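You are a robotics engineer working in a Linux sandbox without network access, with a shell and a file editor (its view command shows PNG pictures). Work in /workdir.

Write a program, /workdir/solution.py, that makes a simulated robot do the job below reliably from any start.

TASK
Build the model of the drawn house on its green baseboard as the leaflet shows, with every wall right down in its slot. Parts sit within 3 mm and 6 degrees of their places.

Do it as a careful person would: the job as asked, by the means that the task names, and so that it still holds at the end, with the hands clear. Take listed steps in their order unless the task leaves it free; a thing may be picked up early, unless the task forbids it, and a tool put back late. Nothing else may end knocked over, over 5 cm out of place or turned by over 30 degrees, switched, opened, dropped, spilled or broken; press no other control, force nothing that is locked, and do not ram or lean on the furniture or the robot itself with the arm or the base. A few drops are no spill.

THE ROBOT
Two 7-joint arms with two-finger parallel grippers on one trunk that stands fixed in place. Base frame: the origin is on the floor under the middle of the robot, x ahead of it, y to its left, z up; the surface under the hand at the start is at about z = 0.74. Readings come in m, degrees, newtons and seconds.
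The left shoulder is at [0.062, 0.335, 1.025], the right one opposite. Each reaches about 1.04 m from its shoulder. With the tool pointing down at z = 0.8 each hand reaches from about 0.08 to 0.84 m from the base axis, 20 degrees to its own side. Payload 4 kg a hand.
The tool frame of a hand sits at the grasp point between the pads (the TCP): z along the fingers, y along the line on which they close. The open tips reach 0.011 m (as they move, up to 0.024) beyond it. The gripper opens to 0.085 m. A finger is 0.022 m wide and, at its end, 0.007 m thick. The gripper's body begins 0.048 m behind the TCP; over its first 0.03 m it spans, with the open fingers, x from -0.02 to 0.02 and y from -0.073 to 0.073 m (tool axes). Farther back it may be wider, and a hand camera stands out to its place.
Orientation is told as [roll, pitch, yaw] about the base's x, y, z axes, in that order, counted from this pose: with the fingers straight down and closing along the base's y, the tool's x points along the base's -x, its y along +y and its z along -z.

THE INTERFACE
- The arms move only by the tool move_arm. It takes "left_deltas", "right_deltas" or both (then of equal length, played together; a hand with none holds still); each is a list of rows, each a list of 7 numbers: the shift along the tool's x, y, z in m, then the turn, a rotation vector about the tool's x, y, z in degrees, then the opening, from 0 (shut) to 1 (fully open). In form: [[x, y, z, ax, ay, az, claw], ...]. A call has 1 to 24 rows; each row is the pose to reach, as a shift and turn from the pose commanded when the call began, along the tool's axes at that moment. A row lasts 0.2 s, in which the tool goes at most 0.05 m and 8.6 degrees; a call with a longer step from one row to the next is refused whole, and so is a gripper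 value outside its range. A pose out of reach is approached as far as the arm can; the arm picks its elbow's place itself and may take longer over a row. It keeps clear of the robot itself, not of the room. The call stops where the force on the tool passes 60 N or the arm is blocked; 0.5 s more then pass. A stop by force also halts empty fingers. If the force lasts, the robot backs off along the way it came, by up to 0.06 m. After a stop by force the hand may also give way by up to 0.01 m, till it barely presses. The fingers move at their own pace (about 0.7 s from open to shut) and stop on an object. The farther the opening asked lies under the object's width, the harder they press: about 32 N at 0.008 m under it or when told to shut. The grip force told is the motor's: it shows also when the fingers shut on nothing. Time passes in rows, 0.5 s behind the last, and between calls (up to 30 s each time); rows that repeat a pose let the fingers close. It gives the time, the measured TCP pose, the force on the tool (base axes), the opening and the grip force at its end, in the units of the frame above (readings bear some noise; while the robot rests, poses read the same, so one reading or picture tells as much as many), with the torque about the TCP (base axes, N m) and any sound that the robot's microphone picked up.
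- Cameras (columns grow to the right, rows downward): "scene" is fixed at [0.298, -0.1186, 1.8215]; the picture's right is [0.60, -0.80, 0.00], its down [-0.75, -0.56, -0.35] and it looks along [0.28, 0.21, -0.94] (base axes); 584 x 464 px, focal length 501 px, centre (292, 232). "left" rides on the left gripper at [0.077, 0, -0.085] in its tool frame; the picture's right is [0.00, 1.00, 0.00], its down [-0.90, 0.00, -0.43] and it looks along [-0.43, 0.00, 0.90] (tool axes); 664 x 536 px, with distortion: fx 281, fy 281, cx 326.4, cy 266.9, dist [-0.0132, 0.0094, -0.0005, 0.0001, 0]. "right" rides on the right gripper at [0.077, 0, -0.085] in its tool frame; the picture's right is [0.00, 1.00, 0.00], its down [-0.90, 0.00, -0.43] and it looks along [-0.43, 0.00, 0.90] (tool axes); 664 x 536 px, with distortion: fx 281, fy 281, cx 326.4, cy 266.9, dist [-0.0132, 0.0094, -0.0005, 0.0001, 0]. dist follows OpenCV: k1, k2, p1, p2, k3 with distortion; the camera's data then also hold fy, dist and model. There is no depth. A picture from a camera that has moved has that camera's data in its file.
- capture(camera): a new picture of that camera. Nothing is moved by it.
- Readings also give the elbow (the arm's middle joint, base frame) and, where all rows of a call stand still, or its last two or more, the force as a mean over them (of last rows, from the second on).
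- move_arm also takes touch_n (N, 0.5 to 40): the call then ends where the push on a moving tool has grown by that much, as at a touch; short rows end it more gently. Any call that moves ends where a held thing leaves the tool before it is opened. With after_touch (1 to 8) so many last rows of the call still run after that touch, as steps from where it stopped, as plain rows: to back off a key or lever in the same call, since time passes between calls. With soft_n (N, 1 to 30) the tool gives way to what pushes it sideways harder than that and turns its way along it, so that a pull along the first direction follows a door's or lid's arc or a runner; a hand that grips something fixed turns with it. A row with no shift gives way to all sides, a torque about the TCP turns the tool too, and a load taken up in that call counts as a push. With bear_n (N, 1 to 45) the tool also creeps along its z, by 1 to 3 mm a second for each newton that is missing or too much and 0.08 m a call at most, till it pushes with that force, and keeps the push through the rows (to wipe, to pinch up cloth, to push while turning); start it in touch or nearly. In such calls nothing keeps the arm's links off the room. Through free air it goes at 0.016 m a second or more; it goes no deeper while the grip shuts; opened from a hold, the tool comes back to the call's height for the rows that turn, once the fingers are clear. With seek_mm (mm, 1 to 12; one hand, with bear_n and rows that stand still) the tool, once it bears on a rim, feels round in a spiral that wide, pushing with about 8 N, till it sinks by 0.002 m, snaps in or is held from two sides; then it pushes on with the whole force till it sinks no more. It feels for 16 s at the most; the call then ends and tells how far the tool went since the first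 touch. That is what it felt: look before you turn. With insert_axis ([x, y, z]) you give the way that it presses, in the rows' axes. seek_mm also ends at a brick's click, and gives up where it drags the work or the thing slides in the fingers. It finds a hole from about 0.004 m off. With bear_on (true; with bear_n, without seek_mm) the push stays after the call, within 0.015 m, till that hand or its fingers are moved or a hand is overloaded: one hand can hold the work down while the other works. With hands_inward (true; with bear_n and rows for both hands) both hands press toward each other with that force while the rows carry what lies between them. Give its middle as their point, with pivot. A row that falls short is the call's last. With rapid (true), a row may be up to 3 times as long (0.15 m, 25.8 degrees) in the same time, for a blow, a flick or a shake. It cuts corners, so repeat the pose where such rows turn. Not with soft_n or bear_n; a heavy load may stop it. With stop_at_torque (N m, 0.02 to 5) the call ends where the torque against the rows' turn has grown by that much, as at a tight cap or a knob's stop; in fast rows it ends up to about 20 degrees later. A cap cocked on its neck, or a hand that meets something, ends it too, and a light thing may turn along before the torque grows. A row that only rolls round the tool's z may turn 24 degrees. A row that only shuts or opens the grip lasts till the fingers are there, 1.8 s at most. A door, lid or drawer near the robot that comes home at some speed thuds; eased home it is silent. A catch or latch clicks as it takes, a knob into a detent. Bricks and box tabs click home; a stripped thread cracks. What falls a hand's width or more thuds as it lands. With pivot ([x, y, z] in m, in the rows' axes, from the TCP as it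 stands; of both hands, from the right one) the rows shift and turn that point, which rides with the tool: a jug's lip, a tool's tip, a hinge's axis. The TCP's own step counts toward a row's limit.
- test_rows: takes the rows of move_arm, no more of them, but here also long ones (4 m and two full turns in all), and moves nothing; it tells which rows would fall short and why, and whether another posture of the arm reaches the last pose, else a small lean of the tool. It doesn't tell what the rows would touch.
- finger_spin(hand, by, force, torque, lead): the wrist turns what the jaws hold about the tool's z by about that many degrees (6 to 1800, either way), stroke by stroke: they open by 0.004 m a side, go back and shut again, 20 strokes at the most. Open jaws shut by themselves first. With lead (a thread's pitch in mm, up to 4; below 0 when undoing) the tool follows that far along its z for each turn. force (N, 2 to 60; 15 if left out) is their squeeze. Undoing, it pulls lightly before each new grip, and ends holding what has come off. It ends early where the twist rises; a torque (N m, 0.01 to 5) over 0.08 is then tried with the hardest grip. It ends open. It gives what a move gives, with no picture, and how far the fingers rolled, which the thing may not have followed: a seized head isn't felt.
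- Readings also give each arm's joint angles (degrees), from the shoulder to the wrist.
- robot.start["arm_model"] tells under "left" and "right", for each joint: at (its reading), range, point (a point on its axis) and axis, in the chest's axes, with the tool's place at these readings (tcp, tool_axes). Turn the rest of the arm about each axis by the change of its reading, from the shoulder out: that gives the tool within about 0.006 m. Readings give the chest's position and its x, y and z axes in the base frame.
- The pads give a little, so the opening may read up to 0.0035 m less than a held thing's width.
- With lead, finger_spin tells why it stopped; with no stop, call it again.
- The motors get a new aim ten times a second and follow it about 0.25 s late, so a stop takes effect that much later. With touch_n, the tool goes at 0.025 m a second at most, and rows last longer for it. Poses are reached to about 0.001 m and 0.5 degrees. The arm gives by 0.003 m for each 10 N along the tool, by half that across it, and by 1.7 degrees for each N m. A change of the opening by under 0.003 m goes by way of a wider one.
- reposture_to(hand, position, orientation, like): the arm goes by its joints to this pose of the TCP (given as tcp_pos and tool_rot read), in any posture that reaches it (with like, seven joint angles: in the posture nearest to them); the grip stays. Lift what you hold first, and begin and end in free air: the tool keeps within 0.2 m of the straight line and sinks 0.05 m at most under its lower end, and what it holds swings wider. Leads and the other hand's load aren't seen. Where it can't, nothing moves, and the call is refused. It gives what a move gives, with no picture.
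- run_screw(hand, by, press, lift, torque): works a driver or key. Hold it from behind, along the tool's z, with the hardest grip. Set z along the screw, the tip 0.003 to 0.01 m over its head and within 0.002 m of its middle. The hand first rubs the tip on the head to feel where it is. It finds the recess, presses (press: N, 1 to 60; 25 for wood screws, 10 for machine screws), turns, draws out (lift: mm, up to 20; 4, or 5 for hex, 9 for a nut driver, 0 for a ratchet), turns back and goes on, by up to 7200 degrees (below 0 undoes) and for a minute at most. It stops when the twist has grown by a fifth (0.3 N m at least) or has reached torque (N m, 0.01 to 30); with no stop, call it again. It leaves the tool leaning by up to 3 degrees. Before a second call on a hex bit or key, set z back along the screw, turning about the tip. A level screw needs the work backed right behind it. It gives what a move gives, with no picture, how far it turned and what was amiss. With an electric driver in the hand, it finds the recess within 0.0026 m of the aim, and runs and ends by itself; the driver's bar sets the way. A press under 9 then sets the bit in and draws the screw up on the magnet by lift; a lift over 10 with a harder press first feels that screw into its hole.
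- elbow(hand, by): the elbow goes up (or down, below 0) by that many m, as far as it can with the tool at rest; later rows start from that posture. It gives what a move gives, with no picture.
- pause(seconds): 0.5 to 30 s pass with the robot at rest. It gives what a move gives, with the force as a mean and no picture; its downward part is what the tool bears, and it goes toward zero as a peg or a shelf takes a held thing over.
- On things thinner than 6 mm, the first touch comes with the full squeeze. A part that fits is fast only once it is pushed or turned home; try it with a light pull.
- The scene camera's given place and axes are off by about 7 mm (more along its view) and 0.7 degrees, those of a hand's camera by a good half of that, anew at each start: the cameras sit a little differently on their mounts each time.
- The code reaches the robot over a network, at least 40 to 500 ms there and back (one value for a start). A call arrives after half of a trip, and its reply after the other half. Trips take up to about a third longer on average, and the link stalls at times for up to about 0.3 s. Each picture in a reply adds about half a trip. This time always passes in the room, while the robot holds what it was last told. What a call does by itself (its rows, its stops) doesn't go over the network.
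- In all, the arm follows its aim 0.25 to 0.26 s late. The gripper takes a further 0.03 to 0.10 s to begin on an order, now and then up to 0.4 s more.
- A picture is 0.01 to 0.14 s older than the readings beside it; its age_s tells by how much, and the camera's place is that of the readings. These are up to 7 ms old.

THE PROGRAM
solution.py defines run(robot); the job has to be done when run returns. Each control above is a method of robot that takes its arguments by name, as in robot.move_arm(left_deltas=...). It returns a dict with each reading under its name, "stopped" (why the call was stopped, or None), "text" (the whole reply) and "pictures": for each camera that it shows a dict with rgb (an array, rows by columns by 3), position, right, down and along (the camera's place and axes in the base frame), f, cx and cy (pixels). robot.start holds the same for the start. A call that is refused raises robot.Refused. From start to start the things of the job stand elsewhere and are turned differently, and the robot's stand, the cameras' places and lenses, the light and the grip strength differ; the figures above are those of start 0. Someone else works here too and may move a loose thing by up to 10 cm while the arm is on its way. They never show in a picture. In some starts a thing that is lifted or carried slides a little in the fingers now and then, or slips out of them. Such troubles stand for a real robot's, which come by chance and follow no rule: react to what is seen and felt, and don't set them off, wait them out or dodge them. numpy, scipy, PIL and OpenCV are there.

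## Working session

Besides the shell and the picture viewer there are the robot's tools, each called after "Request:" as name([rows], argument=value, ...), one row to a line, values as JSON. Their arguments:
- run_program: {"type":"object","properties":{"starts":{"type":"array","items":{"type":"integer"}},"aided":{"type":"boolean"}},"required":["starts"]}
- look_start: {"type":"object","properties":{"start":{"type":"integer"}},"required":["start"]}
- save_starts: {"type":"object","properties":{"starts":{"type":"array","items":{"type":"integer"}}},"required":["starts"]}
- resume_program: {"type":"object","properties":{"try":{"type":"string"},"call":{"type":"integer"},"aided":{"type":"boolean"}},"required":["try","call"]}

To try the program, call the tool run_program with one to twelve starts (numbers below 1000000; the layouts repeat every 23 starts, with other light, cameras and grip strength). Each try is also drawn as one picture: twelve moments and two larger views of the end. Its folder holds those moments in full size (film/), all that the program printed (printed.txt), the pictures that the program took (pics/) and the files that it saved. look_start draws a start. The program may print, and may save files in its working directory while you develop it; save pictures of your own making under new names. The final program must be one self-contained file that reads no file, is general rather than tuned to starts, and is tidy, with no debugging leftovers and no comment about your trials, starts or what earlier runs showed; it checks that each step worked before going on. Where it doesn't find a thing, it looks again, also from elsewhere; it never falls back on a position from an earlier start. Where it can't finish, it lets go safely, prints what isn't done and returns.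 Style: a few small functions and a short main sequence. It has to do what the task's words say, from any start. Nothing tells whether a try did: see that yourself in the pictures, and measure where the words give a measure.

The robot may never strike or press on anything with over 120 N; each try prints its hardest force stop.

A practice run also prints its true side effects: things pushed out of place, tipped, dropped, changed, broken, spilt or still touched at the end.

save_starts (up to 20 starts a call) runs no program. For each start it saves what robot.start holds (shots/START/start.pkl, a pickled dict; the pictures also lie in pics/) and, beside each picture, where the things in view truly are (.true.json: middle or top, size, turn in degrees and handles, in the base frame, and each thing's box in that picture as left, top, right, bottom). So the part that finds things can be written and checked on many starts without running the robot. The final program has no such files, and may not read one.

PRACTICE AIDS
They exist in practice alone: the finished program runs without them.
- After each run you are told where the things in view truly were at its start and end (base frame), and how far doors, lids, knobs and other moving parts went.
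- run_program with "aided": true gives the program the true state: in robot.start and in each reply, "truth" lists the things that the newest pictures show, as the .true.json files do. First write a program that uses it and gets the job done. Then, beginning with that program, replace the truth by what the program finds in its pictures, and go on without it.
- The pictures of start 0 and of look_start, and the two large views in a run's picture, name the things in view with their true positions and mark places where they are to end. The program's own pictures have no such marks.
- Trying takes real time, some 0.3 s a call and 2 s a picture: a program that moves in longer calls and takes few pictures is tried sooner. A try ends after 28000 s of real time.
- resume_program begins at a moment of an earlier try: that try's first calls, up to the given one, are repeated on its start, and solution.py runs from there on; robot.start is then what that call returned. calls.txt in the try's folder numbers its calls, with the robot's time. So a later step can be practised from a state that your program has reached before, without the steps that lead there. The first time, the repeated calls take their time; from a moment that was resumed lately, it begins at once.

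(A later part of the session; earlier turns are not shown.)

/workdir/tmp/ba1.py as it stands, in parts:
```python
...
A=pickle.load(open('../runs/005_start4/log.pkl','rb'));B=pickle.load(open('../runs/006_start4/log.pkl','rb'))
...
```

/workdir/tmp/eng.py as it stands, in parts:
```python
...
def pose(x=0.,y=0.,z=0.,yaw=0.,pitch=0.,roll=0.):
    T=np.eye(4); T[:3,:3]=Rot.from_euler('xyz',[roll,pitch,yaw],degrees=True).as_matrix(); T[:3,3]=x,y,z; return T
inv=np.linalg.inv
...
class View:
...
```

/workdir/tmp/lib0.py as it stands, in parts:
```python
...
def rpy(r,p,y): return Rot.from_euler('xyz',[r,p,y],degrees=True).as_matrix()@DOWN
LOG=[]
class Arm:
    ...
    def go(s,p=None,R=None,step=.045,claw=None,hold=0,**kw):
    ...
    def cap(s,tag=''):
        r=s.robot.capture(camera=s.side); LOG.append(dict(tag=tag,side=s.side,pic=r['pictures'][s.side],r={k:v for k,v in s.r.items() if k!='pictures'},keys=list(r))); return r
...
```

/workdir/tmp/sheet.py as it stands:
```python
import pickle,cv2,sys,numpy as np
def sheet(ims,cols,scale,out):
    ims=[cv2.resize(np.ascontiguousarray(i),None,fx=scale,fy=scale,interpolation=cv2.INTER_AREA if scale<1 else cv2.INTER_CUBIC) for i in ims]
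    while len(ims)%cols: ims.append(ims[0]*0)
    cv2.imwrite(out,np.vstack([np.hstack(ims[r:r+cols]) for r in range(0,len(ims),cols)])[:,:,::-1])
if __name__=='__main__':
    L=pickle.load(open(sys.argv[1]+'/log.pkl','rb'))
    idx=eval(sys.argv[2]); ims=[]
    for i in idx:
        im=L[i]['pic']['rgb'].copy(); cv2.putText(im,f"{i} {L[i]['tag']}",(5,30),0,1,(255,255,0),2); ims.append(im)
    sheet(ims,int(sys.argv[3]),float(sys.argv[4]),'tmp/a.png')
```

View /workdir/tmp/a.png

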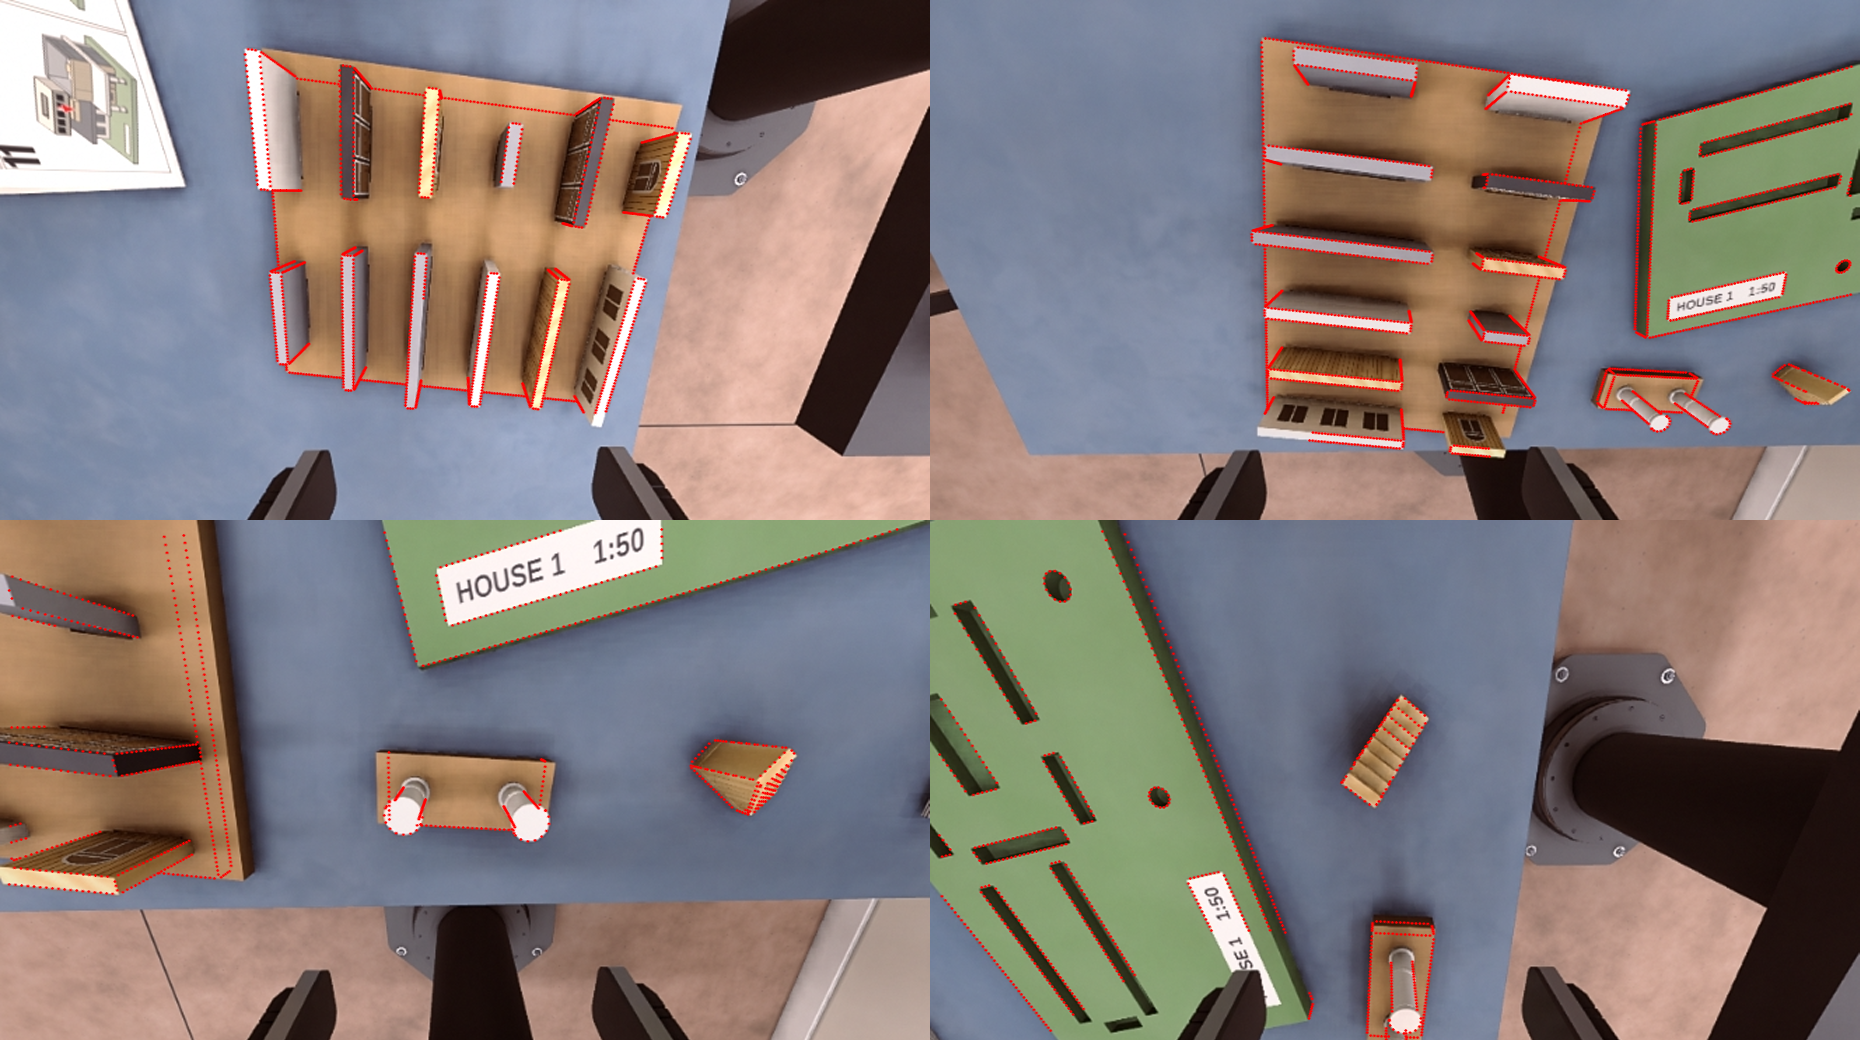

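```bash
cd /workdir/tmp; cat > t.py <<'E'
from ba1 import *
for L in (A[:30],B):
    V=[View(l) for l in L]
    M=np.vstack([np.c_[v.tool[:3,:3],np.eye(3)] for v in V]); y=np.concatenate([v.rep[:3,3]-v.tool[:3,3] for v in V])
    x=np.linalg.lstsq(M,y,rcond=None)[0]; print(x,(y-M@x).reshape(-1,3).std(0))
    for v,l in list(zip(V,L))[::3]+list(zip(V,L))[-8:]:
        T=v.rep@inv(pose(76.9,0,-84.5,90,0,-25.5)); print(v.tool[:3,3],l['r'][v.side+'_tool_rot'],T[:3,3]-v.tool[:3,3],Rot.from_matrix(T[:3,:3]@v.tool[:3,:3].T).as_rotvec(degrees=True))
E
python t.py
cd ..; cat tmp/lib0.py > solution.py; cat >> solution.py <<'E'
def run(robot):
  try:
    L,R=Arm(robot,'left'),Arm(robot,'right')
    def at(o,x,y):
        a=np.radians(o[2]); return np.array([o[0]+x*np.cos(a)-y*np.sin(a),o[1]+x*np.sin(a)+y*np.cos(a)])/1e3
    def pick(A,xy,z,yaw,op,tag):
        print('pick',tag)
        A.go([*xy,.93],rpy(0,0,yaw),claw=op); A.go([*xy,z+.03]); A.cap(tag+' above'); A.go([*xy,z],step=.005,touch_n=6); A.go(claw=0); A.go(hold=2); A.cap(tag+' grip')
        A.go([*xy,z+.015],step=.003,hold=2); A.go([*xy,.95],hold=2); A.cap(tag+' held')
    def back(A,xy,z,yaw,op):
        A.go([*xy,.95],rpy(0,0,yaw)); A.go([*xy,z+.012]); A.go([*xy,z-.002],step=.001,touch_n=4); A.go(claw=op); A.go([*xy,.93])
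    R.go([.5,-.3,1.05],rpy(0,0,-90)); R.go([.5,-.3,1.05],rpy(0,0,180));R.go([.5,-.3,1.05],rpy(0,0,90)); R.go([.5,-.12,1.0],rpy(0,-65,90))
    L.go([.45,.3,1.05],rpy(0,0,90))
    rack=(561.77,261.86,-97.05)
    for tag,xy,z,yaw,op in [('ww',at(rack,-45.1,-125),.812,83,.3),('tg',at(rack,76.8,-75),.812,83,.3),('col',at((451.37,29.32,-93.93),-25.6,0),.812,86,.35),('stairs',at((456.28,-112.36,52.32),9,0),.794,52.3,.4)]:
        pick(L,xy,z,yaw,op,tag); L.go([.5,.0,1.02],rpy(0,0,yaw)); R.cap(tag); L.go([.5,.0,1.02],rpy(0,0,180)); R.cap(tag); L.go([.5,-.02,1.02],rpy(40,0,180)); R.cap(tag);L.cap(tag+' later'); back(L,xy,z,yaw,op)
    L.go([.45,.3,1.05],rpy(0,0,180)); L.go([.45,.3,1.05],rpy(0,0,-90)); R.go([.5,-.3,1.05],rpy(0,0,120)); L.go([.5,.12,1.0],rpy(0,-65,-90))
    for tag,xy,z,yaw,op in [('roof',at((664.35,-486.04,-46),0,0),.778,134,.5),('wroof',at((542.52,-432.44,-88.11),1,0),.778,91.9,.4),('storey',at((456.45,-457.84,-76),0,0),.778,104,.85),('wdeck',at((684.62,-304.7,34.55),6.7,9),.783,-145.45,.4),('deck',at((505.24,-281.44,-89.31),0,22),.784,-179.3,.5)]:
        pick(R,xy,z,yaw,op,tag); R.go([.5,-.01,1.0],rpy(0,0,180)); L.cap(tag); R.go([.5,-.0,1.0],rpy(-60,0,180)); L.cap(tag); R.go([.5,-.0,1.0],rpy(0,-55,90)); L.cap(tag); R.go([.5,-.01,1.0],rpy(0,0,90)); L.cap(tag); R.cap(tag+' later');back(R,xy,z,yaw,op)
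  finally:
    pickle.dump(LOG,open('log.pkl','wb'))
E
```

```text
[ 76.98  -0.02 -84.13  -0.67   0.41   0.18] [0.22 0.31 0.22]
[618.4 -75.9 958.2] [-0.2, -0.1, -90.0] [-0.67  0.42  0.07] [ 0.04 -0.08  0.  ]
[598.8 -31.6 958.5] [0.4, 0.3, -179.9] [-0.66  0.01 -0.4 ] [0.07 0.   0.12]
[616.  -14.7 958.1] [-0.2, 0.3, 90.0] [-0.56  0.51 -0.25] [ 0.04 -0.08  0.13]
[653.3 -25.  861.2] [-0.1, -0.3, 10.0] [-0.61  0.17 -0.08] [ 0.01 -0.01  0.05]
[559.2 290.  985.5] [-0.4, 0.2, 89.9] [-0.9   0.34 -0.22] [-0.04 -0.07  0.02]
[559.3 255.8 985.3] [0.3, 0.1, -90.0] [-0.58  0.67 -0.25] [ 0.01 -0.04  0.01]
[441.6  31.9 876.5] [0.3, -19.6, 179.9] [-0.41  0.58 -0.55] [ 0.06 -0.08  0.12]
[448.9  65.9 907.5] [-0.4, 0.0, 89.9] [-0.41  0.35 -0.24] [-0.03 -0.01 -0.04]
[448.6 -85.8 865.9] [0.5, -19.9, 179.8] [-0.51  0.42 -0.19] [ 0.03 -0.06  0.07]
[456.  -52.6 896.5] [-0.3, 0.2, 90.0] [-1.06  0.21 -0.26] [ 0.   -0.06 -0.  ]
[407.7  32.  867.8] [0.1, 0.3, 179.9] [-0.49  0.49 -0.16] [-0.03 -0.04 -0.03]
[456.3 -84.1 865.5] [0.3, -25.1, -89.9] [-0.5   0.1   0.26] [-0.03 -0.09  0.  ]
[448.6 -85.8 865.9] [0.5, -19.9, 179.8] [-0.51  0.42 -0.19] [ 0.03 -0.06  0.07]
[455.9 -44.7 857.1] [-0.1, 0.0, 90.0] [-0.65  0.4  -0.3 ] [-0.   -0.06  0.07]
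[454.2 -86.9 865.5] [-0.1, -25.2, 20.1] [-0.56  0.7  -0.58] [ 0.   -0.02  0.09]
[456.  -52.6 896.5] [-0.3, 0.2, 90.0] [-1.06  0.21 -0.26] [ 0.   -0.06 -0.  ]
[415.2 -85.2 856.5] [0.0, 0.2, -180.0] [-0.38  0.34 -0.29] [ 0.05 -0.02  0.02]
[ 447.4  327.9 1048.8] [-0.1, 0.2, 179.9] [-0.41  0.77 -0.27] [-0.04  0.    0.11]
[ 76.86   0.01 -84.31   0.52  -0.3    0.46] [0.2  0.26 0.26]
[ 657.  -525.   860.8] [-0.2, 0.2, -89.9] [ 0.7  -0.21  0.53] [-0.   -0.09  0.02]
[ 569.  -487.6  827.6] [0.1, 30.0, -179.8] [ 0.64 -0.56  0.35] [ 0.04 -0.04 -0.01]
[ 536.3 -470.3  861.3] [-0.1, 0.0, -90.0] [ 1.24  0.31 -0.2 ] [0.   0.02 0.15]
[ 481.  -433.   853.1] [-0.2, 10.2, 180.0] [ 0.47 -0.17  0.13] [0.02 0.01 0.  ]
[ 454.9 -491.7  890.9] [0.1, 0.0, -90.0] [ 0.51 -0.32  0.12] [-0.01 -0.03  0.09]
[ 399.1 -455.2  882.5] [0.3, 10.0, 180.0] [ 0.65 -0.53  0.26] [-0.02 -0.07 -0.04]
[ 674.9 -334.2  861. ] [0.0, 0.2, -90.0] [ 0.43 -0.48  0.11] [ 0.02 -0.13  0.11]
[ 587.4 -297.   827.7] [0.0, 30.0, -179.9] [0.62 0.   0.38] [ 0.01  0.01 -0.06]
[ 499.5 -315.7  870.2] [0.0, -0.3, -90.3] [ 0.74 -0.24  0.11] [ 0.07 -0.    0.11]
[ 444.3 -279.1  863.2] [0.3, 9.9, 179.9] [ 0.62 -0.4   0.11] [ 0.06 -0.03 -0.03]
[ 618.1 -136.2  867.9] [-0.3, 0.0, -89.8] [ 0.87 -0.96  0.86] [ 0.03 -0.12  0.05]
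[ 529.9 -100.8  835.8] [-0.1, 30.0, 179.9] [ 0.59 -0.01  0.46] [ 0.04 -0.02 -0.04]
[610.6 -95.9 866.2] [0.0, -25.1, -29.9] [ 0.38 -0.46 -0.25] [ 0.03  0.07 -0.  ]
[615.5 -96.4 865.9] [0.0, -25.0, -29.9] [ 0.49 -0.26  0.15] [-0.01 -0.01 -0.  ]
[616.8 -55.7 865.5] [-0.1, -25.0, -29.9] [ 0.4  -0.35  0.48] [ 0.05 -0.07  0.05]
[610.6 -95.9 866.2] [0.0, -25.1, -29.9] [ 0.38 -0.46 -0.25] [ 0.03  0.07 -0.  ]
[610.6 -95.9 865.8] [0.0, -25.0, -29.9] [ 0.49 -0.46  0.27] [-0.02 -0.03 -0.  ]
[613.2 -96.3 865.5] [0.0, -25.0, -29.9] [ 0.61 -0.16  0.49] [-0.03 -0.03  0.01]
[615.5 -96.4 865.9] [0.0, -25.0, -29.9] [ 0.49 -0.26  0.15] [-0.01 -0.01 -0.  ]
[617.  -96.5 866.1] [0.0, -25.0, -29.9] [ 0.5  -0.46  0.38] [-0.04 -0.02  0.01]
[617.  -76.1 865.2] [-0.1, -25.0, -29.9] [ 0.38 -0.39  0.38] [ 0.05 -0.06  0.03]
[616.8 -55.7 865.5] [-0.1, -25.0, -29.9] [ 0.4  -0.35  0.48] [ 0.05 -0.07  0.05]
[616.2 -36.2 865.3] [-0.1, -25.0, -29.9] [ 0.91 -0.36  0.61] [ 0.04 -0.08  0.05]
```

Request:
run_program(starts=[4], aided=true)

```text
start 4: the program ran to its end; ended at 384 s after 217 calls; force stops 0; side effects: none; picture: runs/007_start4/film.png
truly, at the start (base frame, m): model baseboard middle [0.618, -0.059, 0.749], turned -77.0 degrees; arched door wall middle [0.578, 0.182, 0.777], turned -97.0 degrees; arched window wall middle [0.429, 0.2, 0.777], turned -97.0 degrees; tall glazed wall middle [0.478, 0.194, 0.777], turned -97.0 degrees; short plain wall middle [0.677, 0.17, 0.777], turned -97.0 degrees; long plain wall middle [0.543, 0.309, 0.777], turned -97.0 degrees; wing end wall middle [0.528, 0.188, 0.777], turned -97.0 degrees; wing back wall middle [0.593, 0.303, 0.777], turned -97.0 degrees; wing window wall middle [0.444, 0.322, 0.777], turned -97.0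 degrees; short upper wall middle [0.692, 0.291, 0.774], turned -97.0 degrees; long upper wall middle [0.642, 0.297, 0.774], turned -97.0 degrees; low glazed wall middle [0.627, 0.176, 0.774], turned -97.0 degrees; long boarded wall middle [0.493, 0.315, 0.774], turned -97.0 degrees; porch column middle [0.454, 0.054, 0.777], turned -94.0 degrees; porch column middle [0.45, 0.005, 0.777], turned -94.0 degrees; model staircase middle [0.457, -0.113, 0.766], turned 52.0 degrees
truly, at the end (base frame, m): model baseboard middle [0.618, -0.059, 0.749], turned -77.0 degrees; arched door wall middle [0.578, 0.182, 0.777], turned -97.0 degrees; arched window wall middle [0.429, 0.2, 0.777], turned -97.0 degrees; tall glazed wall middle [0.478, 0.195, 0.777], turned -97.0 degrees; short plain wall middle [0.677, 0.17, 0.777], turned -97.0 degrees; long plain wall middle [0.543, 0.309, 0.777], turned -97.0 degrees; wing end wall middle [0.528, 0.188, 0.777], turned -97.0 degrees; wing back wall middle [0.593, 0.303, 0.777], turned -97.0 degrees; wing window wall middle [0.443, 0.322, 0.777], turned -97.0 degrees; short upper wall middle [0.692, 0.291, 0.774], turned -97.0 degrees; long upper wall middle [0.642, 0.297, 0.774], turned -97.0 degrees; low glazed wall middle [0.627, 0.176, 0.774], turned -97.0 degrees; long boarded wall middle [0.493, 0.315, 0.774], turned -97.0 degrees; porch column middle [0.454, 0.054, 0.777], turned -94.0 degrees; porch column middle [0.45, 0.005, 0.777], turned -94.0 degrees; model staircase middle [0.457, -0.113, 0.766], turned 52.0 degrees
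0.  17.  43. -20.] ['stops so far: 1']
r 347.9 [ 0.5275 -0.2812  0.7835] err [ 0.3 -0.  -0.5] [-0.2 -0.3  0.2] F [-0.5, 0.5, 0.9] gap 0.0433 0.0 [ -5.  43. -16. 101.  18.  39. -21.] ['stops so far: 1']
r 349.4 [ 0.5274 -0.2812  0.7835] err [ 0.2 -0.  -0.5] [-0.2 -0.3  0.1] F [0.6, -0.1, 0.7] gap 0.0201 27.0 [ -5.  43. -16. 101.  18.  39. -21.] ['stops so far: 1']
r 350.9 [ 0.5274 -0.2813  0.7835] err [ 0.2 -0.1 -0.5] [-0.2 -0.3  0.1] F [0.0, 0.0, -0.5] gap 0.0201 26.8 [ -5.  43. -16. 101.  18.  39. -21.] ['stops so far: 1']
r 353.9 [ 0.5271 -0.2812  0.7985] err [-0.1 -0.  -0.5] [-0.2 -0.4  0.2] F [0.3, 0.6, -1.0] gap 0.0201 26.9 [ -5.  41. -17. 100.  17.  41. -20.] ['stops so far: 1']
r 356.0 [ 0.5273 -0.2812  0.9498] err [ 0.1 -0.  -0.2] [-0.2 -0.4  0.2] F [-0.4, 0.2, -1.4] gap 0.0201 26.7 [ -9.  28. -22.  90.  12.  64. -16.] ['stops so far: 1']
r 358.8 [ 0.4987 -0.0097  0.9993] err [-1.3  0.3 -0.7] [-0.1 -0.2  0.1] F [0.3, 0.1, -1.5] gap 0.0201 27.3 [ 24.  36. -23.  67.  14.  79. -46.] ['stops so far: 1']
r 362.1 [ 0.4989 -0.0002  0.9999] err [-1.1 -0.2 -0.1] [ 0.  -0.2  0.1] F [-0.1, 0.7, -1.7] gap 0.0201 26.5 [-29.  50. -63. 102. -28.  32.   8.] ['stops so far: 1']
r 366.9 [0.4989 0.0001 0.9989] err [-1.1  0.1 -1.1] [-0.2 -0.3  0.1] F [1.0, 0.6, -0.4] gap 0.0201 27.3 [-14.  36. -37. 101. -49.  44. -69.] ['stops so far: 1']
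r 369.9 [ 0.4982 -0.0098  0.9982] err [-1.8  0.2 -1.8] [ 0.  -0.1  0.2] F [0.6, -0.1, -0.6] gap 0.0201 27.1 [  33.   34.   -6.   68.    3.   78. -128.] ['stops so far: 1']
r 375.2 [ 0.5272 -0.2807  0.9491] err [-0.   0.5 -0.9] [ 0.  -0.3  0.2] F [0.6, -0.4, -0.7] gap 0.0201 26.5 [-12.  29. -27.  90.  14.  64. -18.] ['stops so far: 1']
r 376.9 [ 0.5277 -0.2804  0.7952] err [ 0.5  0.8 -0.8] [-0.1 -0.2  0.2] F [1.0, 0.1, -0.8] gap 0.0201 26.4 [ -7.  42. -20. 100.  20.  41. -23.] ['stops so far: 1']
r 380.8 [ 0.5275 -0.2807  0.7859] err [0.3 0.5 3.9] [-0.2 -0.1  0.1] F [0.6, 1.0, 0.1] gap 0.0201 26.8 [ -7.  43. -19. 100.  21.  40. -23.] ['stops so far: 1', "stopped in row 14 (right hand): the force on the tool changed by as much as was asked; the commanded pose now lies on the row's line, as far along as the tool got"]
r 382.1 [ 0.5275 -0.2807  0.786 ] err [0.  0.  0.1] [ 0.1 -0.1  0. ] F [-0.2, 0.6, 1.1] gap 0.0424 0.0 [ -7.  43. -19. 100.  21.  40. -23.] ['stops so far: 1']
r 383.8 [ 0.5264 -0.2818  0.9299] err [-0.8 -0.6 -0.1] [ 0.1 -0.2  0. ] F [-0.4, -0.8, 0.4] gap 0.0424 0.1 [-10.  30. -24.  92.  14.  61. -17.] ['stops so far: 1']
```

```bash
cd /workdir; sed -e 's/\[ *-\?[0-9]*\. .*\.\] \[/[/' -e "s/the force on the tool changed.*//" runs/007_start4/printed.txt | awk '/^pick/{n=0} {n++} n==1||n==6||n==7||/stopped|reach|sound|held/' | cut -c1-230; cat > tmp/t.py <<'E'
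import pickle,cv2
from sheet import sheet
L=pickle.load(open('../runs/007_start4/log.pkl','rb'))
ims=[]
for i,l in enumerate(L):
    if ' ' not in l['tag']:
        im=l['pic']['rgb'][::-1,::-1][170:520,130:530].copy(); cv2.putText(im,f"{i} {l['tag']}",(5,20),0,.7,(255,255,0),2); ims.append(im)
sheet(ims,6,.8,'a.png')
ims=[]
for i,l in enumerate(L):
    if 'held' in l['tag']:
        im=l['pic']['rgb'].copy(); cv2.putText(im,f"{i} {l['tag']}",(5,20),0,.7,(255,255,0),2); ims.append(im)
sheet(ims,3,.9,'b.png')
E
cd tmp; python t.py
```

```text
r 3.1 [ 0.4999 -0.3001  1.0502] err [-0.1 -0.1  0.2] [ 0.1 -0.2 -0.1] F [-0.3, -0.5, -0.9] gap 0.0851 0.1 []
pick ww
l 24.7 [0.4432 0.3226 0.8121] err [-0.1  0.6  0.1] []
l 27.8 [0.4431 0.3222 0.8263] err [-0.2  0.2 -0.7] []
l 49.4 [0.4434 0.3226 0.8122] err [0.1 0.6 2.2] [0.1 0.1 0.1] F [-0.5, -0.6, -0.2] gap 0.0079 26.4 ["stopped in row 14 (left hand): 
pick tg
l 61.0 [0.4773 0.1949 0.8121] err [-0.6  0.1  0.1] [-0.2  0.  -0.3] F [-0.6, -0.1, -0.9] gap 0.0081 27.4 []
l 64.1 [0.4777 0.195  0.8274] err [-0.2  0.2  0.4] [-0.2 -0.1 -0.3] F [1.2, 0.6, -0.3] gap 0.0081 26.6 []
l 85.6 [0.4777 0.1949 0.8122] err [-0.2  0.1  2.2] [ 0.1 -0.  -0.1] F [0.4, 0.8, 0.2] gap 0.0081 26.3 ["stopped in row 15 (left hand): 
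pick col
l 97.2 [0.4528 0.0552 0.8127] err [-0.3  0.3  0.7] [-0.2  0.  -0.1] F [0.2, -0.3, 0.5] gap 0.0147 26.9 []
l 100.3 [0.4532 0.0546 0.8273] err [ 0.1 -0.3  0.3] [-0.2  0.  -0.1] F [0.3, 0.4, -0.2] gap 0.0147 26.8 []
l 121.0 [0.4535 0.0544 0.8125] err [ 0.4 -0.5  2.5] [-0.4  0.  -0. ] F [-0.8, 0.1, 0.5] gap 0.0147 27.0 ["stopped in row 15 (left hand): 
pick stairs
l 127.3 [ 0.4674 -0.112   0.8592] err [ 5.6 -6.8 35.2] [-3.1 -0.9 -0.3] F [2.1, 4.1, 34.3] gap 0.0338 0.0 ['left hand out of reach, approached as far as the arm can: row 3 (row 3: the arm would meet the other arm; short by 0.01 m 
l 129.0 [ 0.4675 -0.1117  0.8587] err [ 5.7 -6.5 64.7] [0.1 0.1 0.1] F [2.5, 2.6, 33.1] gap 0.0338 0.1 ['left hand out of reach, approached as far as the arm can: row 1 (row 1: the arm would meet the other arm; short by 0.004 m an
l 132.0 [ 0.4676 -0.1115  0.8582] err [ 0.1  0.2 -0.5] []
l 133.9 [ 0.4676 -0.1115  0.8582] err [ 5.8 -6.3 49.2] ['left hand out of reach, approached as far as the arm can: row 2 (row 2: the arm would meet the other arm; short by 0.006 m and 0.0 degrees)']
l 152.7 [ 0.465  -0.1165  0.88  ] err [  3.2 -11.3  74. ] [-4.7  2.9  1.2] F [-1.4, -0.6, 1.4] gap 0.0 20.4 ['left hand out of reach, approached as far as the arm can: row 3 (row 3: the arm would meet the other arm; short by 0.024
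l 155.3 [ 0.4671 -0.113   0.8758] err ['stops so far: 1', "stopped in row 9 (left hand): 
pick roof
r 180.8 [ 0.6843 -0.5227  0.7764] err ['stops so far: 1']
r 183.9 [ 0.6818 -0.521   0.7897] err [ 17.4 -35.   -3.3] [-6.8 -5.5  2.3] F [-0.7, -0.3, 0.4] gap 0.0 21.9 ['stops so far: 1']
r 210.0 [ 0.6833 -0.5224  0.7761] err ['stops so far: 1', "stopped in row 15 (right hand): 
pick wroof
r 223.8 [ 0.5424 -0.4333  0.7788] err [-0.2  0.1  0.8] [0.1 0.1 0.1] F [-0.6, 0.2, -0.4] gap 0.0159 26.8 ['stops so far: 1']
r 226.8 [ 0.543  -0.4337  0.7932] err [ 0.4 -0.3  0.2] [0.1 0.1 0.1] F [-0.4, -0.5, 0.0] gap 0.0159 26.9 ['stops so far: 1']
r 252.5 [ 0.5421 -0.4331  0.7789] err [-0.5  0.3  2.9] [-0.1  0.1 -0.2] F [-0.4, -0.1, 0.4] gap 0.0159 27.0 ['stops so far: 1', "stopped in row 15 (right hand): 
pick storey
r 264.7 [ 0.4565 -0.4585  0.7777] err [ 0.1 -0.7 -0.3] [0.1 0.  0.3] F [0.4, 0.2, 0.6] gap 0.052 27.0 ['stops so far: 1']
r 267.7 [ 0.4565 -0.4581  0.7922] err [ 0.1 -0.3 -0.8] [ 0.1 -0.1  0.3] F [0.3, 0.2, 0.4] gap 0.052 26.8 ['stops so far: 1']
r 294.7 [ 0.4575 -0.4583  0.7778] err [ 1.1 -0.5  1.8] [0.1 0.  0.1] F [0.4, 0.6, -0.1] gap 0.052 26.9 ['stops so far: 1', "stopped in row 15 (right hand): 
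pick wdeck
r 309.4 [ 0.6841 -0.2929  0.7833] err [-0.9  0.6  0.3] ['stops so far: 1']
r 312.4 [ 0.6852 -0.293   0.7978] err [ 0.2  0.5 -0.2] ['stops so far: 1']
r 338.5 [ 0.6842 -0.293   0.7836] err [-0.8  0.5  2.6] ['stops so far: 1', "stopped in row 14 (right hand): 
pick deck
r 350.9 [ 0.5274 -0.2813  0.7835] err [ 0.2 -0.1 -0.5] [-0.2 -0.3  0.1] F [0.0, 0.0, -0.5] gap 0.0201 26.8 ['stops so far: 1']
r 353.9 [ 0.5271 -0.2812  0.7985] err [-0.1 -0.  -0.5] [-0.2 -0.4  0.2] F [0.3, 0.6, -1.0] gap 0.0201 26.9 ['stops so far: 1']
r 380.8 [ 0.5275 -0.2807  0.7859] err [0.3 0.5 3.9] [-0.2 -0.1  0.1] F [0.6, 1.0, 0.1] gap 0.0201 26.8 ['stops so far: 1', "stopped in row 14 (right hand): 
```

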